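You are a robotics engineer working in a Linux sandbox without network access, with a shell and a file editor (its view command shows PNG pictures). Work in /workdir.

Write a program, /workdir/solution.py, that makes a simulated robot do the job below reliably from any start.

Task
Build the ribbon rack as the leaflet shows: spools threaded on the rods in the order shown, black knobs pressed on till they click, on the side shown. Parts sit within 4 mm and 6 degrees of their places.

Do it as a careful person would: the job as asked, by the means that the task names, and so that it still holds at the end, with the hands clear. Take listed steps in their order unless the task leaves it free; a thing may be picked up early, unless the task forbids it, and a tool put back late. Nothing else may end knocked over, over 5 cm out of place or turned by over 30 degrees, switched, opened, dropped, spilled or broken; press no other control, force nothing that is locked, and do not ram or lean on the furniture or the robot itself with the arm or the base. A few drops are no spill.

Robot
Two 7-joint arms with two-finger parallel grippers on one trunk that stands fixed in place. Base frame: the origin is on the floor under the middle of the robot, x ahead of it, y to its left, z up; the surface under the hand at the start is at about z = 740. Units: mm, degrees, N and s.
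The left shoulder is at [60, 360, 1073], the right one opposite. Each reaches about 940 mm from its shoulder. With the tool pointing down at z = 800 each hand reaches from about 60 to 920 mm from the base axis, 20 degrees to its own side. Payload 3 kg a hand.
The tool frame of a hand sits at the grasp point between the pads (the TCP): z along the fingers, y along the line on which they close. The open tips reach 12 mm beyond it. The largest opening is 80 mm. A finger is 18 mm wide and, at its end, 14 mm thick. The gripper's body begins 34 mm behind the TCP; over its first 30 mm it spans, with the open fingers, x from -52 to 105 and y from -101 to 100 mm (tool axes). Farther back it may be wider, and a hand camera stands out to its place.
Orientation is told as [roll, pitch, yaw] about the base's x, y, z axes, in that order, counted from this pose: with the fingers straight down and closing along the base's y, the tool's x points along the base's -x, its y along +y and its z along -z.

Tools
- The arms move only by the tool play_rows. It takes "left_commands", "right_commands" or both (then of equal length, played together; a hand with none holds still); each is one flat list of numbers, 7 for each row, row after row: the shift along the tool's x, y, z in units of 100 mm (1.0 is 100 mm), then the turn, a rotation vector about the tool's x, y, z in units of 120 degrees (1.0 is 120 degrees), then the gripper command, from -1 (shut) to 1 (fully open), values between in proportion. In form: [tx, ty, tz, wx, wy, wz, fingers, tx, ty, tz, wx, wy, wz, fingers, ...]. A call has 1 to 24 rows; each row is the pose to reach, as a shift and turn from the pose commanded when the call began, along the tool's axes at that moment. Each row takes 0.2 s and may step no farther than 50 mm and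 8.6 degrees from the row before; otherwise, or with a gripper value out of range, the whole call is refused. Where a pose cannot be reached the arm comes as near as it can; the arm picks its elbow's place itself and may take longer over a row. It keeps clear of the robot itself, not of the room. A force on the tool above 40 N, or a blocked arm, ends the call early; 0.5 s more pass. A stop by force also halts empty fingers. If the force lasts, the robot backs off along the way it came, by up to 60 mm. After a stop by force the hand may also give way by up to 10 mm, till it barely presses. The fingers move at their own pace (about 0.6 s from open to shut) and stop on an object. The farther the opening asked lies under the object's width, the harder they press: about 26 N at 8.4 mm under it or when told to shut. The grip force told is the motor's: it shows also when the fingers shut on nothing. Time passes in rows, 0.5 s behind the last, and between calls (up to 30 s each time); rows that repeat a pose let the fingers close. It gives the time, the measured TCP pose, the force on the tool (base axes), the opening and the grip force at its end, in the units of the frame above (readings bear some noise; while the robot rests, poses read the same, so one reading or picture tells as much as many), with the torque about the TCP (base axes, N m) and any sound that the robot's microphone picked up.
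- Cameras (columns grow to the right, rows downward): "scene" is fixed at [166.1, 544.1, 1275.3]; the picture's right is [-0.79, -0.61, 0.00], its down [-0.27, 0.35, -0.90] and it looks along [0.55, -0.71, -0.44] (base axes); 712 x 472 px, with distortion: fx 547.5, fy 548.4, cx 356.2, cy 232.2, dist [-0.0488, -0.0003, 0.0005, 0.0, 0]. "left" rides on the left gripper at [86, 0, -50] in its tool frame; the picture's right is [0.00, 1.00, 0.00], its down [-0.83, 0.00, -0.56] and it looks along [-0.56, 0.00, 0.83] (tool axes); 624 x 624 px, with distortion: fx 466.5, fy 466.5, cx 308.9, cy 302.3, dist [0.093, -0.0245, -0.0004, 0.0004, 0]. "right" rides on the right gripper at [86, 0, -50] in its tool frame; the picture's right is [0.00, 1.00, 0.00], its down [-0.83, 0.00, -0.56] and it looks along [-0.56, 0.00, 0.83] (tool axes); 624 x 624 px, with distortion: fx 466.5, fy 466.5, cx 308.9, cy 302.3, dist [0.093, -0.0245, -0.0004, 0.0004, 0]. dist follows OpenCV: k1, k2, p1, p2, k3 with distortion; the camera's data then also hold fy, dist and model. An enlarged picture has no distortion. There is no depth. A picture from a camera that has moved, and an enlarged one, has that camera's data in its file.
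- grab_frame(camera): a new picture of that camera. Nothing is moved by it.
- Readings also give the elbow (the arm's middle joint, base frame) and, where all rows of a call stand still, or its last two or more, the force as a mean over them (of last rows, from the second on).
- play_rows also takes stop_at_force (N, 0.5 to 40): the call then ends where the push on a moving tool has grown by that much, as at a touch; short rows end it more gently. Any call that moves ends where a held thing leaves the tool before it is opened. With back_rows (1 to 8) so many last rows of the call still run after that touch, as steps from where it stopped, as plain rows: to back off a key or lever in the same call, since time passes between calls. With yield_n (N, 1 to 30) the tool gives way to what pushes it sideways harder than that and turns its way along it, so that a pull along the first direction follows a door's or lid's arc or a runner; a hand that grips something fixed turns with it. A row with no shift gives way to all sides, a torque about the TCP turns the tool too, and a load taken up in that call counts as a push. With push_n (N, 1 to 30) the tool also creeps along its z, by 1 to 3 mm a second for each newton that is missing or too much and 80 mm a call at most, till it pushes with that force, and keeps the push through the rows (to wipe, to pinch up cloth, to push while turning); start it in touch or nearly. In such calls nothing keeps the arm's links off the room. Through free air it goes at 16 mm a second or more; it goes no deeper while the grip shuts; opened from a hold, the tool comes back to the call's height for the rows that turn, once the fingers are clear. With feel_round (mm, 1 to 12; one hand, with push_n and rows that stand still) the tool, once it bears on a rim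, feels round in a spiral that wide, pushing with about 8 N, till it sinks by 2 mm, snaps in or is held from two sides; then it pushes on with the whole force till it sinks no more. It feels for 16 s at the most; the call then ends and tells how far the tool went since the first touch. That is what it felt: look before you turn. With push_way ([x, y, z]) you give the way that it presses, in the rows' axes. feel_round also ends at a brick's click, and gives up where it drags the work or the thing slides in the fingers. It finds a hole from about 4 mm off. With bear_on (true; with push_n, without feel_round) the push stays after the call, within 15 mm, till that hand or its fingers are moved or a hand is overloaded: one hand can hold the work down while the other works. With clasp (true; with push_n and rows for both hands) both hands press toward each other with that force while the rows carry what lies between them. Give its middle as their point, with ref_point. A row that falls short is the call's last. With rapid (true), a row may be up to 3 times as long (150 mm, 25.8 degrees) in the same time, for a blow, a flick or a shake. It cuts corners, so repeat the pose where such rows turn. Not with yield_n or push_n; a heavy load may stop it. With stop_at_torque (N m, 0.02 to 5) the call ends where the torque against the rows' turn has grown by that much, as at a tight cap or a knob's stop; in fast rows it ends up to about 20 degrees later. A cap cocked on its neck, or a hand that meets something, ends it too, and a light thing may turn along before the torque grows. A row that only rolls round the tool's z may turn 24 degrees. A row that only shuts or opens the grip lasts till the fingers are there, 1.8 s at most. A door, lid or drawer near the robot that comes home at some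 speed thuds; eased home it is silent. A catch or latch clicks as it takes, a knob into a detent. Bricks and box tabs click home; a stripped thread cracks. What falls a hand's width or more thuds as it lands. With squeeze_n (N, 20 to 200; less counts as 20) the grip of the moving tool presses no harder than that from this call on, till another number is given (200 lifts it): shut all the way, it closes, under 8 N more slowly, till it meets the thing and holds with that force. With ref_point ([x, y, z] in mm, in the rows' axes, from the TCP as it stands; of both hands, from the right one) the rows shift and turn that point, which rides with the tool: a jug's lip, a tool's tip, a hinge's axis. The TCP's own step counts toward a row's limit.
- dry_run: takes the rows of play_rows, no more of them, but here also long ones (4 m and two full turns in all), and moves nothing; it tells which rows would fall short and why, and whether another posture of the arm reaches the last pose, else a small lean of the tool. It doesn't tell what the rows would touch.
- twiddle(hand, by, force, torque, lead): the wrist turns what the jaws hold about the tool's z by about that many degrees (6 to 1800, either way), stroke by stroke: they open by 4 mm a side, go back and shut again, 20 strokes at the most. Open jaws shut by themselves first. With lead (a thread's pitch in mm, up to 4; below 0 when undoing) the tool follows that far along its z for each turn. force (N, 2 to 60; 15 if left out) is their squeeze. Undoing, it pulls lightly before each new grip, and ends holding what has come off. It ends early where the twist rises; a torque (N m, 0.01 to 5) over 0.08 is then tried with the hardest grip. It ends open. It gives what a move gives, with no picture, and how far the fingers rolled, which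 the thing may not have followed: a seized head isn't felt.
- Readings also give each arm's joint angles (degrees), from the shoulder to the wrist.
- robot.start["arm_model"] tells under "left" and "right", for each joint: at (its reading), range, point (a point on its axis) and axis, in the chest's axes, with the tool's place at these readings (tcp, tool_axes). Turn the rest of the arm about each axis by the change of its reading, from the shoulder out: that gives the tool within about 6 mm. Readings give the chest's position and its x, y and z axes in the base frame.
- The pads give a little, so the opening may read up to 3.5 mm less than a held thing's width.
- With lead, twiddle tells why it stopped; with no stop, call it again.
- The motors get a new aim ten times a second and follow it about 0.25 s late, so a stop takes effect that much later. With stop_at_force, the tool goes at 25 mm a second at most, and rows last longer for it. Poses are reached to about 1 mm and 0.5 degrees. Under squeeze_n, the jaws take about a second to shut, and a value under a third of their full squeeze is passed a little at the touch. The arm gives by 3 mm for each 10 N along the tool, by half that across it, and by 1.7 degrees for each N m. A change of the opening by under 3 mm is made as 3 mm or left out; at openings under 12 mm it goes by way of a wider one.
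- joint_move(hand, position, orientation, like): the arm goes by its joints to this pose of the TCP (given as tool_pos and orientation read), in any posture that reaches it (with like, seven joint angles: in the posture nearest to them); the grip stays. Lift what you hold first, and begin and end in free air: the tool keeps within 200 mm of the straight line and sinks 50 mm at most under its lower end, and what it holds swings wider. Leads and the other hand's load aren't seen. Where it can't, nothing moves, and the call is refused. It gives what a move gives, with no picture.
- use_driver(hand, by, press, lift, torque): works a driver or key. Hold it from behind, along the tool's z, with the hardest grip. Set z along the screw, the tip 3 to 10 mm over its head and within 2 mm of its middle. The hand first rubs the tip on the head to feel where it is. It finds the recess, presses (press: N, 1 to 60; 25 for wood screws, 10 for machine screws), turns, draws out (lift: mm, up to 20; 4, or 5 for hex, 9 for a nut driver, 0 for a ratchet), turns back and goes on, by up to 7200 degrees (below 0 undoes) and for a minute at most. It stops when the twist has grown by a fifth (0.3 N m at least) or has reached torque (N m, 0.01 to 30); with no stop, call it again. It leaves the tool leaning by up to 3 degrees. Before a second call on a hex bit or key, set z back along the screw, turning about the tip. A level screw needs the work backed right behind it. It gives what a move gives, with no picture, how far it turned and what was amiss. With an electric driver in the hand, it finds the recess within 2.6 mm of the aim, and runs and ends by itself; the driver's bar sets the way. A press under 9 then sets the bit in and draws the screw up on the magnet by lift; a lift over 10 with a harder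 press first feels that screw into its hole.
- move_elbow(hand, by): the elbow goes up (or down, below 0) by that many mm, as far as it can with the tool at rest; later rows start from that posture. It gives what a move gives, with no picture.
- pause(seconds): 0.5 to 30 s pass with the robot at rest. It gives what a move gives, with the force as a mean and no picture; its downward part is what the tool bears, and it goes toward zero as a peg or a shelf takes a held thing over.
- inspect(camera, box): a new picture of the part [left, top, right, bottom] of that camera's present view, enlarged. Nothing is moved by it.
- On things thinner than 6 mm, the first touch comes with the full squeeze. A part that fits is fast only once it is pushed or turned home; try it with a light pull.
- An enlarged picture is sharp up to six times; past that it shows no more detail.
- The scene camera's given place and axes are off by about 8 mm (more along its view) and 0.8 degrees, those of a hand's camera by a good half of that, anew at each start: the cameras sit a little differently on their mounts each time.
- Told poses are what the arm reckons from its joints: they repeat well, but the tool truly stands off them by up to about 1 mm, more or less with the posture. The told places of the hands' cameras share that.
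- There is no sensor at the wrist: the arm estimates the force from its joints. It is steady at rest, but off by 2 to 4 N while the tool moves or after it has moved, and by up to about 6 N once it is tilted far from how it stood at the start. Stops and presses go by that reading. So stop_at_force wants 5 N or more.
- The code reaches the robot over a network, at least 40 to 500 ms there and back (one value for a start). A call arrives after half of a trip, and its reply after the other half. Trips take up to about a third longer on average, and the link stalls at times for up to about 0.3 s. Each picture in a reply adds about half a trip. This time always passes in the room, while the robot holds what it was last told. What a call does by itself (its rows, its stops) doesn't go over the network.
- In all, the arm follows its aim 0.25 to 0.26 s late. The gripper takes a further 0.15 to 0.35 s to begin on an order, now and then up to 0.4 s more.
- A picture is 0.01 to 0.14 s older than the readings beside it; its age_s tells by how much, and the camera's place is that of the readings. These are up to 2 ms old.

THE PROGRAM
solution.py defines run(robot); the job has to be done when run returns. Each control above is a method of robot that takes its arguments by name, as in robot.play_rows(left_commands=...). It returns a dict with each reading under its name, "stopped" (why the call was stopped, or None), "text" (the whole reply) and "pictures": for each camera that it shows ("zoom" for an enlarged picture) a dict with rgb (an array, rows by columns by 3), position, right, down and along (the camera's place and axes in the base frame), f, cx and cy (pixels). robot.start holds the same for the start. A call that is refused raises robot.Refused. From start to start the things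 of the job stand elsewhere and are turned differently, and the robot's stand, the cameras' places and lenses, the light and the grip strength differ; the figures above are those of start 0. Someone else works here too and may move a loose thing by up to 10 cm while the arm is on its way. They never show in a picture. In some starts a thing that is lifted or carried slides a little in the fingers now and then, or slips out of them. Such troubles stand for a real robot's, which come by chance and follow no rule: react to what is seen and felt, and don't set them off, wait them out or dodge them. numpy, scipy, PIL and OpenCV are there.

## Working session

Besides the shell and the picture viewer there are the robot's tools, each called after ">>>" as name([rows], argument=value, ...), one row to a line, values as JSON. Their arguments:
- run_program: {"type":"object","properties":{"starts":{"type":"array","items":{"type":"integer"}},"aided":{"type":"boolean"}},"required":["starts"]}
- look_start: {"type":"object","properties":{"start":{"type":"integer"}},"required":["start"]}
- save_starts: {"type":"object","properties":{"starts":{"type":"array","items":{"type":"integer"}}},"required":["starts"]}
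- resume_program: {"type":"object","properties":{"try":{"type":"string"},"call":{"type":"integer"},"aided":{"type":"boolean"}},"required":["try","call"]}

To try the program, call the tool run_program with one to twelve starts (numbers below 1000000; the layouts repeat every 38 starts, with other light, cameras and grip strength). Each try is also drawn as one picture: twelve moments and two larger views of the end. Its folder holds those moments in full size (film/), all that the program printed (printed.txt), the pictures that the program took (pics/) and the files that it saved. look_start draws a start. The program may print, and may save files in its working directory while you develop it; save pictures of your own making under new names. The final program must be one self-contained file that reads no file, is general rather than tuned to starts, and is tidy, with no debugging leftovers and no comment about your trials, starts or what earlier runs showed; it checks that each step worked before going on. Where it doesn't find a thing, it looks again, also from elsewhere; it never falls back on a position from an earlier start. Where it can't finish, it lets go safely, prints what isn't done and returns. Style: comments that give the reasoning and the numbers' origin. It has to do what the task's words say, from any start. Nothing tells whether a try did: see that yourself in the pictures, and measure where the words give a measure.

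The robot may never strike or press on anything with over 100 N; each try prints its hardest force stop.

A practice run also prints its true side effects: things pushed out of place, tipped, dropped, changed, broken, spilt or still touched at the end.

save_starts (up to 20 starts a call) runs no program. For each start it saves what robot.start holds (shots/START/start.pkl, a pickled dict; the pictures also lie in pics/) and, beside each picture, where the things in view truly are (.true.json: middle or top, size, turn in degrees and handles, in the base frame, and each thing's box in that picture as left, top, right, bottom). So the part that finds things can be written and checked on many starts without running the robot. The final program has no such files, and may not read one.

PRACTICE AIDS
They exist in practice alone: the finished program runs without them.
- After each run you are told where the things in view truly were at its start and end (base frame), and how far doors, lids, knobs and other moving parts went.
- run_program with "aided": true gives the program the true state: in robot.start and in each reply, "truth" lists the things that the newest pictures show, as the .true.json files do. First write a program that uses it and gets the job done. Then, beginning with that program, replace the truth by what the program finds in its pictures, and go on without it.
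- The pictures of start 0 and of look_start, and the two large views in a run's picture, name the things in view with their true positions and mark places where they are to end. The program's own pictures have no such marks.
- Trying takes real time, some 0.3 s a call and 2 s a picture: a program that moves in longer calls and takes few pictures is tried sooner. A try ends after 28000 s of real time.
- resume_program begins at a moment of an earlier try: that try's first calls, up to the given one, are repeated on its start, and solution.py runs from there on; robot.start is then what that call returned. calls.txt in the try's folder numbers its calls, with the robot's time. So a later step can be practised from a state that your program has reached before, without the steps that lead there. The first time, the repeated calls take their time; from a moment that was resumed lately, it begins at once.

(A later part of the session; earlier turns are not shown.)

```bash
cd /workdir && cat src/p8_steps.py
```

```text
# --------------------------------------------------------------------------
# The leaflet's steps
# --------------------------------------------------------------------------

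# How far the rack may stand from where it was last seen, after being worked on.
NUDGED = (1.5, 1.5, 0.4, 0.1, 0.1, 0.5)
# The arms reach all of the rack only with the base's front edge drawn up to the rods' holders,
# which begin at -156 on the mat.
WORKING_EDGE = -152.0
FIRM = 32.0            # N; push fits take up to 25, and the force reading errs by some
CLICK = ('snap', 'click')      # how the microphone tells that a knob is home
# No finger fits between a rod's spools and the rail beside them, so a rod is let go in or just
# over the mouths of its notches: so far toward the rack's low end, and so high.
ROD_RELEASES = ((0, 12), (2, 17), (4, 21), (6, 26), (7, 31), (8, 36), (8, 41))
# Where to feel for a rod's tip, whose bevel forgives a good millimetre: a lattice that reaches
# farthest along the camera's line of sight (x), since a picture tells range worst.
FEELERS = sorted(((1.8 * (i + j / 2), 1.56 * j, 0) for i in range(-4, 5) for j in range(-2, 3)),
                 key=lambda offset: np.hypot(offset[0], 1.5 * offset[1]))[:17]


def is_home(part, at):
    """The task allows 4 mm and 6 degrees, and a picture errs a little.

    A loaded rod is harder to see, but it has no play: an end that is out lies 19 mm too high.
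    """
    return part.is_at(at, *((6, 5) if part.kind == 'loaded rod' else (3.2, 4.5)))


class Builder(Handling):
    def build(self, parts, carrier, place, set_in):
        """Have one of the parts set in at its place, unless one lies there; check the result."""
        self.check_knobs()
        home = carrier.at @ place
        parts = self.find([part for part in parts if part.carrier in (None, *self.arms)
                           or is_home(part, home)], home)
        there = [part for part in parts
                 if part.carrier not in self.arms and is_home(part, home)]
        astride = [part for part in parts      # in the way of any other
                   if clearance(part.skin, 0, [Thing(part.kind, home)]) < 10]
        part = there[0] if there else set_in(astride or parts, carrier, place)
        self.check_knobs()
        part.join(None)
        (self.see_in_rack if carrier is self.base else self.see_on_rod)(part, carrier, place)
        part.join(carrier)

    def has_heard(self, *words):
        """Was there such a sound since the last knob was set on?"""
        return any(word in sound for sound in self.robot.heard for word in words)

    def check_knobs(self):
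        """A rod that loses its knob spills its spools, which no retry would mend."""
        if self.has_heard('pop'):
            raise RuntimeError('a knob has come off its rod')

    def height_left(self, arm, at):
        """How far the held part is above this pose."""
        return arm.held.at[2, 3] - at[2, 3]

    def sight_rack(self, arm):
        """See the held part and the rack in one picture, so that the arm's errors cancel."""
        view = arm.look()
        self.check_hold(arm, view)
        self.see_rack(view)

    def see_rack(self, view):
        base = self.base
        before = base.at = flat_pose(*base.at[:2, 3], MAT_Z, heading(base.at[:3, 0]))
        if all(self.confirm(base, view, spread) is False for spread in (NUDGED, None)):
            self.find_rack(view)
            if not base.is_at(before, 3, 3):
                raise Trouble('the base has been moved')

    def find_rack(self, view):
        views = itertools.chain([view], self.overviews(self.arms))
        if not any(self.find_base(view, heading(self.base.at[:3, 0])) for view in views):
            raise Trouble('the base is nowhere to be seen')

    def see_in_rack(self, part, base, place):
        """Look at the rack from aslant, and from more sides while the part's fit is in doubt."""
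        turns = (50, -50, 90, -90, 20, -20) if part.kind == 'side' else (0, 45, -45, 90, -90, 20)
        yaws, start = np.add(turns, heading(base.at[:3, 0])), inv(base.at) @ part.at
        views, support = [], 1
        for doubt, view in zip((1.5, 4, 8), self.views_of(part.middle, 230, yaws)):
            (self.tie if views else self.see_rack)(view)
            views.append(view)
            part.at = base.at @ start
            support = joint_support(
                fit_views(part, views, self.in_the_way(), np.repeat([doubt, doubt / 2], 3)))
            log('FIT', part.name, len(views), 'support', round(support, 2), untwist(inv(base.at @ place) @ part.at).round(1), is_home(part, base.at @ place), truth_of(view.arm, part.name[-3:]))  #DBG
            if support > FALLEN and is_home(part, base.at @ place):
                return
        part.witnesses = views
        if support <= FALLEN:
            self.lose(part)
        raise Trouble(f'the {part.name} is not seen to have gone home')

    # ---- steps 1 and 2

    def working_pose(self):
        """The base squared to the mat, the way it lies; it looks the same from both ends."""
        yaw = 90 * round(heading((inv(self.mat.at) @ self.base.at)[:3, 0]) / 90)
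        return self.mat.at @ flat_pose(WORKING_EDGE + (87 if yaw % 180 else 102), 0, 0, yaw)

    def room_to_roll(self, part):
        """How far a knob that lies on the mat can roll before it leaves that, up to 12 mm."""
        head, way = carry(part.at, (0, 0, 7)), np.cross(part.at[:3, 2], Z_AXIS)
        if part.kind != 'knob' or self.level_at(head) < MAT_Z:
            return np.inf
        return min((abs(length) for length in range(-12, 13)
                    if self.level_at(head + length * way) < MAT_Z), default=np.inf)

    def save_knobs(self):
        """If both knobs lie on the edge, take up both, since setting one down jolts the mat."""
        knobs = [part for part in self.things() if self.room_to_roll(part) < np.inf]
        for knob in knobs if len(knobs) == 2 else ():
            placing = self.placing(knob, self.free_places(knob)[:10], LIFT)
            choice = self.best_grip(knob, lambda arm, grip: np.inf if arm.held
                                    else placing(arm, grip))
            if choice.arm:
                self.pick(choice)

    def clear_working_place(self):
        """Move away what lies where the base is to go, or could not be taken beside the rack.

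        First come knobs on the mat's very edge, which the least jolt sends off the bench.
        """
        for part in list(self.astray):
            self.seek(part)
        self.save_knobs()
        self.empty_hands()
        goal = self.working_pose()
        swept = [Thing('base', blend(self.base.at, goal, k / 2)) for k in range(3)]
        to_come = swept[-1:] + [Thing('loaded rod', rod.at) for rod in self.rods]
        to_come += [Thing('side', goal @ place) for place in SIDE_PLACES.values()]
        to_come += [Thing('rail', goal @ place) for place in RAIL_PLACES.values()]
        small_parts = [part for part in self.parts if part.kind in SMALL_PARTS]
        for part in sorted(small_parts, key=self.room_to_roll):
            top = self.rods[0].at @ (KNOB_PLACE if part.kind == 'knob' else shift(z=ROD_LENGTH))
            placing = self.placing(part, [(0, top)], LIFT)

            def worth(part):
                return self.best_grip(part, placing, to_come)

            if part not in self.parts:
                continue
            if clearance(part.skin, 0, swept) < 22:
                self.move_aside(part, keep_out=swept + to_come)
            elif self.room_to_roll(part) < np.inf:
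                self.move_aside(part, worth, np.inf, swept + to_come)
            elif part.kind != 'rail' and clearance(part.skin, 0, to_come, 120) < 120:
                cost = worth(part).cost
                log('later', part.name, round(cost, 1))  #DBG
                if cost > AWKWARD:
                    self.move_aside(part, worth, cost - 3, swept + to_come)

    def sides_in_order(self):
        """The first side goes into the base where it lies, the second at the working place."""
        slots = self.base.at @ SIDE_PLACES['right'], self.working_pose() @ SIDE_PLACES['left']
        return min(itertools.permutations(self.named('side')), key=lambda sides: sum(
            min(self.best_grip(side, self.placing(side, [(0, slot)], 50)).cost, 4 * AWKWARD)
            + np.linalg.norm(side.middle - slot[:3, 3]) / 200 for side, slot in zip(sides, slots)))

    def draw_out_base(self):
        """Press on the base and draw it toward the working place; the pads grip best."""
        base = self.base
        self.empty_hands()
        way = shift(*0.7 * (self.working_pose() - base.at)[:3, 3])
        choice = self.best_grip(base, self.placing(base, [(0, way @ base.at)], LIFT))
        arm = choice.arm
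        if arm is None:
            raise Trouble('no hand gets at the base')
        log('DRAW', arm.side, untwist(choice.grip.tool).round(), way[:3, 3].round())  #DBG
        self.park(arm.partner)
        self.approach(choice)
        self.see_rack(arm.look())
        self.advance(arm, base, base.at @ choice.grip.tool)
        arm.play(raised(arm.aim, -8), step=1, stop_at_force=6)
        arm.play(way @ arm.aim, step=3, rest=1, push_n=7)
        arm.play(arm.aim @ shift(z=-HOVER), step=15, rest=1)
        arm.note(arm.reading)      # the pushing has shifted the robot's aim
        base.at = way @ base.at
        self.find_rack(arm.look())

    def set_side(self, sides, base, place):
        """A slot is only 1 mm longer than a side, so set one corner in first and then level it."""
        room = [thing for thing in self.furniture if thing.kind == 'room']
        if clearance(carry(base.at @ place, SKINS['side']), 0, room) < 14:      # under the ledge
            self.draw_out_base()
        arm = self.fetch(sides, [(0, base.at @ place)], 50)
        side = arm.held
        self.bring(arm, [(0, base.at @ place)], 50)
        self.sight_rack(arm)

        def tip(x, z, angle, across=0, step=2):
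            corner = base.at @ place @ shift(x - 90, across, z)
            return self.hold_at(arm, corner @ turn('y', -angle) @ shift(x=90), step=step,
                                stop_at_force=TOUCH)

        # The side's foot is tapered and forgives 2.3 mm across the slot.
        for attempt, (inset, across) in enumerate(((6, 0), (10, 0), (10, 3), (10, -3))):
            tip(inset, 22, 3.5, step=20)
            self.sight_rack(arm)
            if attempt == 1:
                self.watch(arm)
            if not (tip(inset, 18, 3.5, across) or tip(inset, 8.5, 3.5, across)):
                tip(3 - inset, 8.5, 3.5, across)      # up to the slot's end
                x = carry(inv(base.at @ place) @ side.at, (-90, 0, 0))[0] + 90
                if not tip(x, 8, 0, across):
                    tip(x, -6, 0, across)
            left = self.height_left(arm, base.at @ place)
            log('SIDE left', inset, across, round(left, 1))  #DBG
            if left < 6:      # on the slot's rim it would stand 14 high
                break
            arm.glide(raised(arm.tool, 24 - left), step=10)
        else:
            raise Trouble('the side does not go into its slot')
        self.slide_base(arm)
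        self.let_go(arm)
        side.at = base.at @ place
        return side

    def slide_base(self, arm):
        """The side in its slot serves as a handle to bring the base to the working place."""
        self.see_rack(arm.look())
        goal, held = self.working_pose(), inv(self.base.at) @ arm.tool
        if not self.base.is_at(goal, 6, 2):
            try:
                arm.play(raised(goal @ held, 1), step=4, turn_step=1.5, rest=1, stop_at_force=20)
            finally:
                self.base.at = arm.tool @ inv(held)
            log('SLIDE', untwist(inv(goal) @ self.base.at).round(1))  #DBG

    # ---- step 3

    def across_sides(self, place):
        """Move a place that spans the rack to suit the sides, which have play in their slots."""
        x, _, z = place[:3, 3]
        ends = [carry(side.place, (x, 0, z - SLOT_FLOOR)) for side in self.named('side')]
        right, left = sorted(ends, key=lambda end: end[1])
        middle = (left + right) / 2
        return flat_pose(*middle[:2], 0, heading(left - right) - 90) @ shift(x=-x) @ place

    def set_rail(self, rails, base, place):
        arm = self.fetch(rails, [(0, base.at @ place)], 35)
        rail, place = arm.held, inv(base.at) @ self.bring(arm, [(0, base.at @ place)], 35)
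        self.sight_rack(arm)
        # The bevels forgive 1.5 mm either way, so steps of 2 miss nothing.
        for attempt, offset in enumerate([(0, 0), (0, 0), (0, 2), (0, -2), (2, 0), (-2, 0)]):
            if attempt < 2:
                self.hold_at(arm, raised(base.at @ place, 19), step=15, stop_at_force=TOUCH)
                self.sight_rack(arm)
            if attempt == 1:
                self.watch(arm)
            seat = base.at @ shift(*offset) @ self.across_sides(place)
            if not self.hold_at(arm, raised(seat, 12), step=10, stop_at_force=TOUCH):
                self.hold_at(arm, raised(seat, -8), step=2, stop_at_force=TOUCH)
            left = self.height_left(arm, seat)
            log('RAIL left', offset, round(left, 1))  #DBG
            if abs(left) < 2.5:      # caught on an edge it would stand 6 to 8 high
                break
            arm.glide(raised(arm.tool, 16 - min(left, 6)), step=10)
            if left < 0:
                self.lay_down(arm)
                raise Trouble('the rail has sunk past its seat')
        else:      # left alone it may yet drop in, or else it shows what is amiss
            self.hold_at(arm, base.at @ self.across_sides(place), step=2, stop_at_force=TOUCH)
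        self.let_go(arm)
        rail.at = base.at @ self.across_sides(place)
        return rail

    # ---- steps 4 and 5

    def lower_onto(self, arm, rod, place, above, below):
        """Lower the held part from above the rod's tip to just under its place on the rod."""
        for count, offset in enumerate(FEELERS[:1] + FEELERS):
            if count < 2:
                view = arm.look()
                self.check_hold(arm, view)
                self.confirm(rod, view, (1.5, 1.5, 0.7, 0.4, 0.4, 0.01))
            sight = turn('z', heading(rod.middle - view.pose[:3, 3]))
            goal = shift(*carry(sight, offset)) @ rod.at @ place
            self.hold_at(arm, raised(goal, above), step=20)
            self.hold_at(arm, raised(goal, -below), step=3, stop_at_force=7)
            left = self.height_left(arm, goal)
            log('ONTO', arm.held.name, np.round(offset, 1), round(left, 1))  #DBG
            if left < 5:
                return
            arm.glide(raised(arm.tool, above + 3 + 10 * (count == 0) - left), step=15)
        raise Trouble(f'the {arm.held.name} does not go on the rod')

    def see_on_rod(self, part, rod, place):
        """Check that a part which was let go has come to lie at its place on the rod."""
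        near = self.nearest_arms(part.middle)[0]
        views = itertools.chain([near.look()], self.views_of(part.middle, 200, (0, 40, -40)))
        for view in itertools.islice(views, 3):
            there = self.confirm(part, view, (1.2, 1.2, 2, 1, 1, 0.01))
            there, part.at = there and part.is_at(rod.at @ place, 5, 10), rod.at @ place
            if there:
                return
        self.lose(part)
        raise Trouble(f'the {part.name} is not on the rod')

    def thread(self, spools, rod, place):
        """Slide a spool down the rod as far as the palm allows, and let it sink from there."""
        low = max(ROD_LENGTH - 32, place[2, 3] + 1)
        clear, places = ROD_LENGTH + 15 - low, [(0, rod.at @ shift(z=low))]
        arm = self.fetch(spools, places, clear + 40)
        spool = arm.held
        self.lower_onto(arm, rod, inv(rod.at) @ self.bring(arm, places, clear + 40), clear, 0)
        self.let_go(arm)
        spool.at = rod.at @ place
        return spool

    def set_knob(self, knobs, rod, place):
        """The socket slides freely over the rod's last 11 mm, but for the very last one."""
        places = [(0, rod.at @ place)]
        arm = self.fetch(knobs, places, 35)
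        knob, place = arm.held, inv(rod.at) @ self.bring(arm, places, 35)
        self.robot.heard.clear()
        self.lower_onto(arm, rod, place, 15, 2)
        self.let_go(arm)
        knob.at = rod.at @ place
        return knob

    def press_knob(self, rod):
        """Push with the shut fingertips, since a knob slides in the grip from about 18 N on."""
        top = carry(rod.at, (0, 0, LOADED_LENGTH))
        poses = [hand_pose(top + (0, 0, 12 + CLOSE), yaw) for yaw in (0, 30, -30, 60, -60)]
        for arm in self.nearest_arms(top):
            if not self.has_heard(*CLICK) and self.go_to(arm, poses):
                arm.set_fingers(0)
                above = arm.aim
                arm.glide(above @ shift(z=CLOSE - 4), step=20, stop_at_force=TOUCH)
                # The arm gives by 3 mm for each 10 N.
                arm.play(above @ shift(z=CLOSE + 14), step=1, stop_at_force=FIRM)
                log('PRESS', arm.tool[2, 3] - 12 - top[2], arm.reading[arm.side + '_force'], self.robot.heard)  #DBG
                arm.glide(above, step=20)
                break
        if not self.has_heard(*CLICK):
            raise Trouble('the knob has not clicked')
        # From here on rod, spools and knob are one part.
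        self.parts = [part for part in self.parts if part.carrier is not rod]
        rod.kind = rod.name = 'loaded rod'

    def ease_in(self, rod, home):
        """Lead a rod that lies on the sides into its notches, best by its higher end.

        Tells whether there was a grip for that.
        """
        places = [((up - 4) / 8, raised(home, up)) for up in (4, 12, 17)]
        for end in sorted((0, LOADED_LENGTH), key=lambda z: -carry(rod.at, (0, 0, z))[2]):
            choice = self.best_grip(rod, self.placing(rod, places, LIFT), grips=rod_end_grips(end))
            log('EASE', end, round(choice.cost, 1))  #DBG
            if choice.arm:
                break
        else:
            return False
        arm = choice.arm
        self.take(choice)
        goal = self.best_station(arm, rod, arm.present_grip, places, LIFT).at
        if goal is not None:
            # The pads square the rod to the rack, while its other end stays where it rests.
            arm.play(raised(arm.aim, 4), stop_at_force=TOUCH)
            height = max(carry(rod.at, (0, 0, end))[2] - goal[2, 3], 0)
            self.hold_at(arm, raised(goal, height), step=3, turn_step=2, stop_at_force=TOUCH)
            self.hold_at(arm, goal, step=3, stop_at_force=7)
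            rod.at = home
        self.let_go(arm)
        return True

    def lay_rod(self, rods, base, place):
        rod, home = rods[0], base.at @ self.across_sides(place)
        if not rod.carrier and rod.is_at(home, 45, 20) and self.ease_in(rod, home):
            return rod
        places = [((up - 12) / 8, base.at @ shift(-forward, 0, up) @ place)
                  for forward, up in ROD_RELEASES]
        arm = self.fetch(rods, places, 75)
        release = inv(base.at) @ self.bring(arm, places, 75)
        lift = rod.at[:3, 3] - carry(base.at, release[:3, 3])
        # The flanges' bevels lead the necks into the notches from 3 mm to either side.
        for along in (0, 2.5, -2.5):
            for share in (0.6, 0.3, 0):
                self.sight_rack(arm)
                goal = base.at @ shift(y=along) @ self.across_sides(release)
                if self.hold_at(arm, shift(*share * lift) @ goal, step=8 if share else 3,
                                stop_at_force=7):
                    break
            left = self.height_left(arm, goal)
            log('ROD left', along, round(left, 1), release[:3, 3].round(1), lift.round())  #DBG
            if left < 6:
                break
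            arm.glide(shift(*lift / 2) @ arm.tool, step=10)
        else:
            raise Trouble('the rod has not found its notches')
        self.let_go(arm)
        rod.at = base.at @ self.across_sides(place)
        return rod

    # ---- the whole job

    def steps(self):
        """The steps in the leaflet's order, as (what it is, method, arguments)."""
        # If the base lies crosswise, its right slot is the nearer one.
        frame = [(f'the {which} side', self.build, ([side], self.base, place, self.set_side))
                 for (which, place), side in zip(SIDE_PLACES.items(), self.sides_in_order())]
        frame += [(f'the {which} rail', self.build,
                   (self.named('rail'), self.base, place, self.set_rail))
                  for which, place in RAIL_PLACES.items()]
        # Once the sides have left their stands, parts that were hemmed in can be moved too.
        clearing = ('making room', self.clear_working_place, ())
        steps = [clearing, *frame[:2], clearing, *frame[2:]]
        for (which, colours), rod in zip(SPOOL_ORDER.items(), self.rods):
            for count, colour in enumerate(colours):
                place = shift(z=KNOB_LENGTH + SPOOL_HEIGHT * (count + 0.5))
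                steps.append((f'the {colour} spool', self.build,
                              (self.named(colour), rod, place, self.thread)))
            steps += [(f'setting the {which} knob on', self.build,
                       (self.named('knob'), rod, KNOB_PLACE, self.set_knob)),
                      (f'pressing the {which} knob home', self.press_knob, (rod,)),
                      (f'the {which} rod', self.build,
                       ([rod], self.base, ROD_PLACES[which], self.lay_rod))]
            frame.append(steps[-1])
        # Later work may have disturbed earlier work, so go over the rack once more.
        return steps + [('checking ' + name, *step) for name, *step in frame[:-1]]

    def finish(self):
        """Put down whatever is still held, and take both hands away from the work."""
        self.recover(lay_down=True)
        for arm in self.arms:
            self.park(arm)


def run(robot):
    builder = Builder(robot)
    left_to_do = ['the whole rack']
    try:
        builder.persist(builder.first_look)
        steps = builder.steps()
        left_to_do = [name for name, _, _ in steps]
        builder._order = [steps[k][2][0][0] for k in (1, 2)]; checkpoint(builder, 0)  #DBG
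        for _, step, arguments in steps:
            builder.persist(step, *arguments)
            left_to_do.pop(0)
            checkpoint(builder, len(steps) - len(left_to_do))  #DBG
    except Exception as reason:      # whatever it is, the hands still have to let go
        log(__import__('traceback').format_exc())  #DBG
        print(f'Not done, since {reason}:', ', '.join(left_to_do) + '.')
    try:
        builder.persist(builder.finish)
    except (Trouble, robot.Refused) as reason:
        print(f'Not done, since {reason}: taking the hands away.')
```

```bash
cd /workdir && cat src/p7_handling.py
```

```text
# --------------------------------------------------------------------------
# Grips
# --------------------------------------------------------------------------

AWKWARD = 7.5       # a grip's cost; plain ones cost under 4, those at the edge of reach up to 7


@dataclass(eq=False)
class Grip:
    cost: float
    tool: np.ndarray      # the hand's pose in the part's frame
    opening: float
    width: float          # the part's, between the pads
    give: float = 4.5     # the pads give, so the opening may read that much under the width
    shut: float = 0.0     # the opening that is asked for holding

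    @property
    def for_letting_go(self):
        """The fingers need to open less when they begin on the part."""
        return replace(self, opening=min(self.opening, self.width + 7))


def reaching_down(x, tips, yaw, lean):
    """The hand over (x, 0), with its fingertips' lowest corner at this height."""
    depth = 12 * np.cos(np.radians(lean)) + 9 * abs(np.sin(np.radians(lean)))
    return hand_pose((x, 0, tips + depth), yaw, lean)


def side_grips():
    """On solid wood with the palm clear of the tall end, best over the centre of gravity.

    A side that lies on its face can only be taken across its low end, from foot to shoulder.
    """
    grips = [Grip(cost + abs(lean) / 15, hand_pose(point, 0, lean), 34, 12)
             for cost, point in ((0, (13, 0, 93)), (4, (49, 0, 101)))
             for lean in (0, 10, 20, -10, -20, -30)]
    for (cost, x, width), roll, yaw, lean, tips in itertools.product(
            ((0, -19, 69.3), (2, -45, 66)), (90, -90), (0, 180), (0, 20, -20, 40, -40), (2, 5)):
        tool = shift(z=width / 2) @ turn('x', roll) @ reaching_down(x, tips - 6, yaw, lean)
        grips.append(Grip(AWKWARD + cost + abs(lean) / 20 + tips / 2, tool, OPEN, width))
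    return grips


def rail_grips():
    """Best taken toward its end under the camera, which then shows whether it has slid.

    The fingertips stay 2 mm above the mat.  The other grips only serve to get a rail out of
    a tight place (by its top edge, near an end, with the hand keeled over) or when it has toppled.
    """
    grips = []
    for x, lean, keel, (opening, tips) in itertools.product(
            (-12, 0, -28, 15, 30, -45, 45, -70, 70), (0, 14, 26, -15, -30, -42), (0, 12, -12),
            ((28, 2), (20, 2), (24, 14.2))):
        makeshift = (tips > 2) + (keel != 0) + (abs(x) > 30)
        cost = abs(lean) / 20 + abs(x + 12) / 20 + 3 * (x > 0) + (opening < 26)
        tips += (tips == 2) * abs(keel) / 12 * (1.5 + opening / 10)      # the lower finger's dip
        if not (keel and lean not in (0, -30)):
            tool = shift(z=tips) @ turn('x', keel) @ reaching_down(x, 0, 0, lean)
            grips.append(Grip(cost + AWKWARD * makeshift, tool, opening, 12))
    for (roll, width, height), x, lean, spare in itertools.product(
            ((90, 20, 12), (-90, 20, 12), (180, 12, 20)), (45, -45, 0, 72, -72),
            (0, 20, -20, -40), (16, 8)):
        tool = shift(z=10) @ turn('x', roll) @ reaching_down(x, 2 - height / 2, 0, lean)
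        cost = AWKWARD + abs(lean) / 20 + abs(abs(x) - 45) / 15 + (spare < 10)
        grips.append(Grip(cost, tool, width + spare, width))
    return grips


def spool_grips():
    """Across the rim, the fingertips 2.5 mm above its lower face.

    The steep leans turn a spool that has landed on its edge flat again.  Higher up, or 5 mm
    short of its middle, the pads still hold, which helps under the ledge.  The highest grip
    passes over a stand, and only serves to get a spool away from there.
    """
    return [Grip(cost + abs(lean) / 25 + 3 * (abs(lean) > 30) + (opening < 70),
                 shift(y=np.copysign(short, -lean)) @ reaching_down(0, tips - 10, 90, lean),
                 opening, 2 * SPOOL_RADIUS)
            for lean in (0, 12, 22, -15, -30, -45, -60, -75) for opening in (74, 65)
            for cost, tips, short in ((0, 2.5, 0), (2.5, 2.5, 5), (2, 8, 0), (4.5, 8, 5),
                                      (AWKWARD, 14.2, 0))
            if cost < AWKWARD or abs(lean) <= 30]


def knob_grips():
    """Across the head, as deep as the ground allows, from any angle to the knob's axis.

    A lying knob has to be turned upright; at 50 degrees both ends of the way share that turn.
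    Grips on its two ends or over its corners only serve to get it out of a tight place.
    """
    grips = [Grip(abs(abs(angle) - 50) / 40 + (angle < 0) + cost + (depth - 2.5) / 8,
                  shift(z=8) @ turn('z', 90) @ turn('y', -angle) @ shift(z=-depth), opening, 24)
             for angle in range(-170, 181, 10) for depth in (2.5, 4.5, 6.5)
             for cost, opening in ((0, 40), (1, 32), (3, 28.5))]
    for (yaw, z, width), sign, half, lean, tips in itertools.product(
            ((0, 16, 32), (22, 16, 38), (45, 16, 38), (67, 7.5, 26)), (1, -1), (0, 180),
            (0, 20, -20, 40, -40, -55, -68), (-9, -3)):
        tool = shift(z=z) @ turn('x', 90) @ reaching_down(0, tips, sign * yaw + half, lean)
        cost = AWKWARD + abs(lean) / 20 + (tips > -9) + (yaw > 0)
        grips += [Grip(cost, tool, width + 9, width, 10)] if yaw or sign > 0 else []
    return grips


def rod_grips():
    """Across the spools near the middle; held by an end, a loaded rod droops out of the pads.

    The pads lie on two spools, whose holes together keep the rod from tilting.  The fingers are
    asked just under the spools' width, so they cannot wedge into the stack if that slides.
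    """
    return [Grip(cost + abs(abs(lean) - 90) / 10 + (lean > 0) + depth / 4 + (opening < 70),
                 hand_pose((0, 0, z), 90, lean) @ shift(z=-depth), opening, 2 * SPOOL_RADIUS,
                 shut=2 * SPOOL_RADIUS - 3)
            for cost, z in ((0, 92), (0.3, 72), (2.5, 112), (2.5, 52))
            for lean in (-90, -75, -60, -105, 90, 75, 105) for depth in (1, 5)
            for opening in (72, 65)]


def rod_end_grips(z):
    """Half the pads on the head or knob at this end, clear of the side; enough to lead it."""
    return [Grip(abs(abs(lean) - 90) / 30 + depth / 4 + (opening < 35),
                 hand_pose((0, 0, z), 90, lean) @ shift(z=-depth), opening, 24)
            for lean in (-90, 90, -70, 70, -110, 110, -50, 50, -130, 130) for depth in (1, 5)
            for opening in (38, 31)]


def base_grips():
    """The base is too wide for the fingers, but their shut tips can press on it."""
    return [Grip(abs(x + 30) / 30 + abs(y) / 10 + abs(lean) / 15,
                 shift(y=y) @ reaching_down(x, BASE_TOP + 3, yaw, lean), 0, 0)
            for x in (-30, -60, 0) for y in (0, 20, -20) for yaw in (0, 90) for lean in (0, 15)]


GRIPS = {kind: sorted(grips(), key=lambda grip: grip.cost) for kind, grips in (
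    ('base', base_grips), ('side', side_grips), ('rail', rail_grips), ('spool', spool_grips),
    ('knob', knob_grips), ('loaded rod', rod_grips))}
ROLLS = {'knob': (0, 15, -15, 30, -30), 'spool': (0, 20, -20),
         'loaded rod': (0, 20, -20, 35, -35, 48, -48)}


def likenesses(kind, at):
    """The poses that a part at this one cannot be told from, each with a cost for gripping so.

    Grips on round parts close along x, so on a lying part x is best kept level.
    """
    if kind not in ROLLS:
        return [(0, at), (0, at @ turn('z', 180))] if kind == 'rail' else [(0, at)]
    axis = at[:3, 2]
    if abs(axis[2]) > 0.7:
        axes = [-axis if kind == 'spool' and axis[2] < 0 else axis]
        spins = [(0, spin) for spin in range(0, 360, 15)]
    else:
        axes = [axis, -axis] if kind == 'spool' else [axis]
        spins = [(abs(roll) / 30, roll + half) for roll in ROLLS[kind] for half in (0, 180)]
    return [(cost, axis_pose(at[:3, 3], axis) @ turn('z', spin))
            for cost, spin in spins for axis in axes]


# --------------------------------------------------------------------------
# Choosing a grip
# --------------------------------------------------------------------------

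HOVER = 75.0        # this far back from a grip, the camera looks right at it
CLOSE = 40.0        # and from here the fingertips are still above the parts that lie flat
LIFT = 35.0         # clears a stand, a holder and the parts that lie flat

# How an arm gets to a part and away with it: its posture drawn back along the fingers, its
# posture with the part lifted, and the shift that lifts it.
Station = namedtuple('Station', 'cost back above lift')
Choice = namedtuple('Choice', 'cost part at arm grip station', defaults=[None] * 5)


def hand_gap(tool, end, opening, things):
    """The hand's least gap to the things, up to 15 mm, on the straight way from a grip."""
    gap = 15.0
    for share in (0, 0.2, 0.4, 0.7, 1):
        if gap > 0:
            gap = min(gap, hand_clearance(blend(tool, end, share), opening, things))
    return gap


def fingers_gap(tool, opening, things):
    """The same for the way along the fingers."""
    return hand_gap(tool, tool @ shift(z=-HOVER), opening, things)


class Grasping(Stock):
    """Finds the grips that serve at both ends of a part's way."""

    def __init__(self, robot):
        super().__init__(robot)
        self.failed = []      # the tool's poses in the grips that went wrong

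    def above_ground(self, *but):
        return [thing for thing in self.things(*but) if thing.kind not in GROUND]

    def station(self, arm, part, at, grip, rise, extra=(), other_joints=None):
        """Can the arm grip the part at this pose, coming along the fingers, and lift it?"""
        tool, around = at @ grip.tool, self.above_ground(part) + [*extra]
        ground = [thing for thing in self.furniture if thing.kind in GROUND]
        itself, caution = Thing(part.kind, at), arm.caution
        if (tool[2, 2] > 0.3
                or hand_clearance(tool, grip.opening, ground + [itself]) < 1.2 * caution):
            return None
        postures = list(arm.choices(tool, arm.joints, int(3 / caution)))
        gap_in = fingers_gap(tool, grip.opening, around) if postures else 0
        if gap_in < 2 * caution:
            return None
        lifts = [shift(z=rise)]
        # Under the ledge, or at the edge of reach, a free part may yet come out along the fingers.
        slanting = tool[:3, 2] * rise / min(tool[2, 2], -0.5)
        if all(clearance(itself.skin + share * slanting, 0, around) > 2 for share in (0, 0.5, 1)):
            lifts.append(shift(*slanting))
        other_joints = arm.partner.parked if other_joints is None else other_joints
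        for detour, lift in enumerate(lifts):
            gap = min(gap_in, hand_gap(tool, lift @ tool, grip.width, around))
            for joints in postures if gap > 2 * caution else ():
                way = [joints] + [arm.follow(joints, end)
                                  for end in (tool @ shift(z=-HOVER), lift @ tool)]
                if all(q is not None
                       and self.arm_gap(arm, q, ground + around, other_joints) > 8 * caution
                       for q in way):
                    cost = np.mean([arm.awkwardness(q) for q in way]) + 3 * (1 - gap / 15) ** 2
                    return Station(cost + detour + self.mistrust(tool), *way[1:], lift)
        return None

    def mistrust(self, tool):
        """A grip like one that has failed costs more, so that another is tried."""
        changes = [untwist(inv(tool) @ failed) for failed in self.failed]
        return 2.5 * sum(np.abs(change).max() < 20 for change in changes)

    def best_station(self, arm, part, grip, places, rise, limit=np.inf, extra=()):
        """The easiest of some places (cost, pose) for a part so held, if any is under the limit."""
        best = Choice(limit)
        for cost, at in sorted(((cost + more, at) for cost, place in places
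                                for more, at in likenesses(part.kind, place)),
                               key=lambda place: place[0]):
            station = cost < best.cost - 0.3 and self.station(arm, part, at, grip, rise, extra)
            if station and cost + station.cost < best.cost:
                best = Choice(cost + station.cost, part, at, arm, grip, station)
        return best if best.arm else Choice(np.inf)

    def placing(self, part, places, rise):
        """A function that tells what it costs an arm to bring the part there with a grip."""
        return functools.cache(lambda arm, grip: self.best_station(
            arm, part, grip.for_letting_go, places, rise).cost)

    def best_grip(self, part, onward, extra=(), grips=None):
        """The easiest way to take the part, given the cost of going on with each grip."""
        best = Choice(np.inf)
        for grip, arm in itertools.product(grips or GRIPS[part.kind], self.arms):
            taking = self.best_station(arm, part, grip, [(grip.cost, part.at)], LIFT, best.cost,
                                       extra)
            if taking.arm and taking.cost + onward(arm, grip) < best.cost:
                best = taking._replace(cost=taking.cost + onward(arm, grip))
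        return best

    def is_stuck(self, part):
        return self.best_grip(part, lambda arm, grip: 0).arm is None

    def counter_grips(self, part, arm, grip, placing):
        """How the other hand could take a board so held and place it, as (grip, likeness)."""
        for other, (_, like) in itertools.product(GRIPS[part.kind], likenesses(part.kind, shift())):
            tool = like @ other.tool
            if (other.cost < AWKWARD
                    and fingers_gap(tool, other.opening, hand_things(grip.tool, grip.width)) > 5
                    and fingers_gap(grip.tool, grip.opening, hand_things(tool, other.width)) > 5
                    and placing(arm.partner, other) < np.inf):
                yield other, like

    def best_meeting(self, giver, placing):
        """Where in mid-air a board is best passed on: the giver's posture, the taker's choice.

        The choice's pose counts from the board's own, which may yet change a little.
        """
        part, taker, things = giver.held, giver.partner, self.things()
        grips = list(itertools.islice(self.counter_grips(part, giver, giver.grip, placing), 5))
        posture, best = None, Choice(np.inf)
        # Low and beside the rack is best, in case it falls again.
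        for (cost, y, z), yaw, roll in itertools.product(
                ((0, 230, 130), (0, -230, 130), (1, 200, 210), (1, -200, 210), (3, 0, 250)),
                range(0, 360, 30), range(0, 360, 45)):
            at = (self.mat.at @ flat_pose(-130, y, z, yaw) @ turn('x', roll)
                  @ shift(*-middle_of(part.kind)))
            tool = at @ inv(part.place)
            for joints in giver.choices(tool, giver.joints, 2) if tool[2, 2] < 0.2 else ():
                own = cost + giver.awkwardness(joints)
                if (own > best.cost or self.gap_at(giver, joints, things) < 15
                        or giver.follow(joints, tool @ shift(z=-HOVER)) is None):
                    continue
                for grip, like in grips:
< truncated lines 291-332 >
... + 3:
            arm.set_fingers(opening)
        self.failed.append(choice.at @ choice.grip.tool)      # till the way there has worked
        self.travel(arm, choice.station.back)
        self.failed.pop()
        if arm.gap < opening - 3:
            arm.set_fingers(opening)

    def advance(self, arm, part, tool, short=0.0):
        """Move the fingers up to so far short of a grip, feeling for anything in their way."""
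        goal = tool @ shift(z=-short)
        if (arm.play(goal, step=25, stop_at_force=TOUCH, rest=1)
                or np.linalg.norm(arm.tool[:3, 3] - goal[:3, 3]) > 3):
            self.give_up(arm, tool, f'the fingers met something on their way to the {part.name}')

    def give_up(self, arm, tool, why):
        self.failed.append(tool)
        arm.glide(tool @ shift(z=-HOVER), step=15)
        raise Trouble(why)

    def shut_on(self, arm, part, grip):
        arm.set_fingers(grip.shut)
        if not (arm.squeezes and -grip.give < arm.gap - grip.width < 1.5):
            arm.set_fingers(grip.opening)
            self.give_up(arm, arm.aim, f'the fingers did not shut squarely on the {part.name}')
        part.join(arm)
        arm.held, arm.grip, arm.held_gap = part, grip, arm.gap

    def take(self, choice):
        """Shut the fingers on a part."""
        _, part, _, arm, grip, _ = choice
        log('pick', part.name, arm.side, 'cost', round(choice.cost, 1), untwist(grip.tool).round(), grip.opening, 'tool z', (choice.at @ grip.tool)[:3, 2].round(2), 't', arm.reading['t'])  #DBG
        self.park(arm.partner)
        part.haunts['taken from'] = part.at
        self.approach(choice)
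        # Someone may move things at any time, so look on arrival and again just short of the part.
        for short, doubt in ((CLOSE, 1.0), (0, 0.4)):
            view, planned = arm.look(), part.at @ grip.tool
            if not self.confirm(part, view, doubt * np.array(SPREADS[part.kind])):
                self.failed.append(planned)
                self.lose(part)
                self.take_stock(view)
                raise Trouble(f'the {part.name} is not where it was')
            self.take_stock(view, part)
            tool = part.at @ grip.tool
            if (np.abs(untwist(inv(planned) @ tool)).max() > 10
                    or fingers_gap(tool, grip.opening, self.above_ground(part)) < 0.5):
                self.failed.append(planned)
                raise Trouble(f'the {part.name} does not lie as it seemed to')
            self.advance(arm, part, tool, short)
        self.shut_on(arm, part, grip)

    def pick(self, choice):
        """Take a part and lift it."""
        part, arm = choice.part, choice.arm
        self.take(choice)
        if part.kind == 'loaded rod' and part.at[2, 2] > 0.9:      # it sinks in its spools
            part.at = raised(part.at, -SPOOL_PLAY)
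        if arm.rows(self.way_out(arm, choice.station.lift)):
            raise Trouble(f'the {part.name} met something as it was lifted')
        self.check_hold(arm, arm.look())

    def way_out(self, arm, lift):
        """The poses by which a part is lifted.

        A rod that is held upright by its spools hangs loose in them, so it is tipped over in the
        same move, as far as there is room; best so that the fingers come to point down.
        """
        way = [blend(arm.aim, lift @ arm.aim, k / 3) for k in (1, 2, 3)]
        if arm.held.kind != 'loaded rod' or abs(arm.held.at[2, 2]) < 0.9:
            return way
        things, down = self.obstacles(arm), -np.sign(arm.aim[2, 0])
        for count, (axis, sign) in itertools.product(
                (7, 5, 3), (('y', down), ('z', 1), ('z', -1), ('y', -down))):
            poses = [raised(way[-1] @ turn(axis, 7.5 * k * sign), 4 * k)
                     for k in range(1, count + 1)]
            joints = arm.joints
            if all((joints := arm.follow(joints, T)) is not None
                   and self.gap_at(arm, joints, things) > 5 for T in poses):
                log('TIP', count, axis, sign * down)  #DBG
                return way + poses
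        log('TIP none')  #DBG
        return way

    def hand_over(self, giver, placing):
        """Pass a board to the other hand, which can then stand it upright."""
        posture, choice = self.best_meeting(giver, placing)
        _, part, like, taker, grip, _ = choice
        if taker is None:
            raise Trouble(f'the {giver.held.name} cannot be passed to the other hand')
        log('hand over', part.name, 'cost', round(choice.cost, 1), untwist(grip.tool).round(), 'at', giver.links(posture)[0][:3, 2:].T.round(2).tolist())  #DBG
        self.travel(giver, posture)
        self.check_hold(giver, giver.look())
        self.approach(choice._replace(at=part.at @ like))
        self.advance(taker, part, part.at @ grip.tool)
        self.shut_on(taker, part, grip)
        self.let_go(giver)
        self.check_hold(taker, taker.look())
        self.park(giver)
        return taker

    def find(self, parts, home):
        """Those of the parts whose places are known, after looking for the others."""
        for part in parts:
            part.haunts['bound for'] = home
            if part in self.astray:
                self.seek(part)
        if all(part in self.astray for part in parts):
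            raise Trouble(f'the {parts[0].name} is nowhere to be seen')
        return [part for part in parts if part in self.parts]

    def fetch(self, parts, places, rise):
        """Get one of the parts into a hand that can take it to one of the places."""
        placings = {part: self.placing(part, places, rise) for part in parts}

        def worth(part):
            def onward(arm, grip):
                cost = placings[part](arm, grip)
                if cost == np.inf and part.kind in BOARDS:
                    if any(self.counter_grips(part, arm, grip, placings[part])):
                        return 2 * AWKWARD
                return cost
            return self.best_grip(part, onward)

        self.empty_hands(*parts)
        if not any(arm.held for arm in self.arms):
            self.pick(self.choose(parts, worth))
        arm = next(arm for arm in self.arms if arm.held)
        if arm.held.kind in BOARDS and placings[arm.held](arm, arm.grip) == np.inf:
            return self.hand_over(arm, placings[arm.held])
        return arm

    def choose(self, parts, worth):
        """The best grip.  An awkward one is a risk too, so first make room if that helps much."""
        for last in (False, False, False, True):
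            choices = {part: worth(part) for part in parts if part in self.parts}
            order = sorted(choices, key=lambda part: choices[part].cost)
            best = choices[order[0]] if order else Choice(np.inf)
            log('costs', [round(float(c.cost), 2) for c in choices.values()])  #DBG
            if last or best.cost < AWKWARD or not any(
                    self.make_room(part, worth, best.cost - 3) for part in order):
                break
        if best.arm is None:
            for part in order if parts[0].kind in SMALL_PARTS else ():
                self.lose(part)      # it may not lie as it seemed to, so look for it anew
            raise Trouble(f'no grip takes the {parts[0].name} to its place')
        return best

    def make_room(self, part, worth, limit):
        """Move the part, or a neighbour, so that its worth (a cost) gets under the limit."""
        if part.kind in SMALL_PARTS and self.move_aside(part, worth, limit):
            return True
        stuck = self.is_stuck(part)
        for other in self.things(part):
            if (other.kind in SMALL_PARTS and not other.carrier
                    and clearance(other.skin, 0, [part], 100) < 100):
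                self.parts.remove(other)
                helps = not self.is_stuck(part) and (stuck or worth(part).cost < limit)
                self.parts.append(other)
                if helps and self.move_aside(other, keep_out=[Thing('elbow room', part.at)]):
                    return True
        return False

    def move_aside(self, part, worth=None, limit=np.inf, keep_out=()):
        """Lay the part down elsewhere, if that brings its worth under the limit."""
        if self.is_stuck(part):
            return False
        before, places = part.at, []
        for count, (cost, part.at) in enumerate(self.free_places(part, keep_out)[:40]):
            later = worth(part).cost if worth else 0
            places += [(cost + later, part.at)] if later < limit else []
            if len(places) == 10 or count == 15 and not places:
                break
        part.at = before
        choice = self.best_grip(part, self.placing(part, places, LIFT))
        log('aside', part.name, len(places), round(choice.cost, 2))  #DBG
        if choice.arm:
            self.pick(choice)
            self.put_down(choice.arm, places)
        return choice.arm is not None

    def put_down(self, arm, places):
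        part, at = arm.held, self.bring(arm, places, LIFT)
        view = arm.look()
        self.check_hold(arm, view)
        self.take_stock(view)
        if not self.best_station(arm, part, arm.present_grip, [(0, at)], LIFT).arm:
            raise Trouble(f'the place for the {part.name} is no longer free')
        self.hold_at(arm, blend(part.at, at, 0.7), step=15, stop_at_force=TOUCH)
        self.hold_at(arm, raised(at, -1.5), step=3, stop_at_force=TOUCH)
        self.let_go(arm)
        part.at = at
        if not self.confirm(part, arm.look()):
            self.lose(part)

    def lay_down(self, arm):
        """Get rid of the held part: at a free place or, failing that, right under the hand."""
        part = arm.held
        places = self.free_places(part)[:40]
        if self.best_station(arm, part, arm.present_grip, places, LIFT).arm:
            self.put_down(arm, places)
        else:
            self.hold_at(arm, raised(part.at, BENCH_Z - part.skin[:, 2].min()), stop_at_force=7)
            self.let_go(arm)
            self.lose(part)

    def empty_hands(self, *but):
        for arm in self.arms:
            if arm.held and arm.held not in but:
                self.lay_down(arm)

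    def hold_at(self, arm, at, **options):
        """Move the held part to this pose; tells whether it met something on the way."""
        return arm.play(at @ inv(arm.held.place), rest=1, **options)

    def check_hold(self, arm, view):
        """See how the part lies in the fingers now; it may have slid or turned on the pads."""
        part, before = arm.held, arm.held.place
        kind, end = part.kind, shift()
        # The pads leave a part free to slide along the tool's x and z, and to turn about its y.
        searches = [((0,), (2, 0.7, 2, 0.5, 2, 0.5)), ((0,), (7, 0.7, 7, 1, 12, 1))]
        if kind in BOARDS and abs(before[1, 1]) > 0.7:      # edge-on, that does not show
            searches = [((0,), (0.02, 0.7, 0.02, 0.5, 0.02, 0.5))]
        if kind == 'loaded rod':      # it has play in its spools, so go by the end under the camera
            kind, end = 'knob', max(end, KNOB_PLACE, key=lambda end: (before @ end)[0, 3])
            searches = [((0,), (2, 0.7, 1, 0.01, 2, 2)),
                        (range(-40, 21, 10), (6, 0.7, 4, 0.01, 12, 2))]
        for slides, spread in searches:
            fits = [(0.5 if kind == part.kind else FALLEN, before)]
            for slide in slides:
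                twin = Thing(kind, view.tool @ shift(slide) @ before @ end)
                support = fit(twin, view, [], spread, view.tool).support
                fits.append((support, inv(view.tool) @ twin.at @ inv(end)))
                log('   hold', part.name, 'support', round(support, 2), 'moved', untwist(fits[-1][1] @ inv(before)).round(2))  #DBG
            part.place = max(fits, key=lambda found: found[0])[1]
            if part.place is not before:
                return

    def tie(self, view):
        """Each arm errs by about 1 mm, so shift a view till it shows the rack where it is known."""
        known = self.base.at
        if self.confirm(self.base, view, (1.5, 1.5, 1.5, 0.2, 0.2, 0.4)):
            view.tool = known @ inv(self.base.at) @ view.tool
        self.base.at = known
        return view

    def watch(self, arm):
        """Have the other camera look at a held board's face, which shows how far it has slid."""
        part, before = arm.held, arm.held.place
        yaws = [heading(arm.tool[:3, 1]) + half + aside
                for aside in (0, 25, -25, 45, -45, 60, -60) for half in (0, 180)]
        views = itertools.chain(*(self.views_of(part.middle, distance, yaws, (55, 45, 68))
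                                  for distance in (280, 380)))
        for view in itertools.islice(views, 1):
            edges = fit(part, self.tie(view), self.in_the_way(), (6, 0.3, 4, 0.1, 3, 0.1), arm.tool)
            log('   WATCH', part.name, 'support', round(edges.support, 2), 'share', round(edges.share, 2), 'moved', untwist(part.place @ inv(before)).round(2))  #DBG
            if edges.support < LIKELY:
                part.place = before

    def bring(self, arm, places, rise):
        """Carry the held part to above the easiest of the places, and return its pose there."""
        best = self.best_station(arm, arm.held, arm.present_grip, places, rise)
        if best.arm is None:
            raise Trouble(f'as it lies in the fingers, the {arm.held.name} cannot reach its place')
        self.park(arm.partner)
        self.travel(arm, best.station.above)
        return best.at

    def let_go(self, arm):
        """Open the fingers and draw them back."""
        if arm.held.carrier is arm:
            arm.held.join(None)
        arm.held = None
        arm.set_fingers(arm.grip.for_letting_go.opening)
        arm.glide(arm.aim @ shift(z=-HOVER), step=15)

    def recover(self, lay_down):
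        """Get the hands clear after trouble, and find out where a part that fell has gone."""
        fallen = []
        for arm in self.arms:
            arm.wait(1.5)      # lets the fingers shut and a fallen part come to rest
            if arm.has_dropped:
                fallen.append(arm.held)
                self.lose(arm.held)
                arm.held = None
                arm.set_fingers(arm.gap + 12)      # in case a corner of it is still caught
            self.get_clear(arm)
        for part in fallen:
            self.seek(part)
        if lay_down:
            self.empty_hands()

    def persist(self, step, *args):
        """Repeat a step, which checks its own result, till it is done."""
        for attempt in range(TRIES):
            try:
                if attempt:      # a part that has failed twice gets a new grip
                    self.recover(lay_down=attempt % 2 == 0)
                return step(*args)
            except (Trouble, self.robot.Refused) as trouble:
                print(f'Trouble: {trouble}.')
                log('TROUBLE', trouble)  #DBG
                last = trouble
        raise last
```

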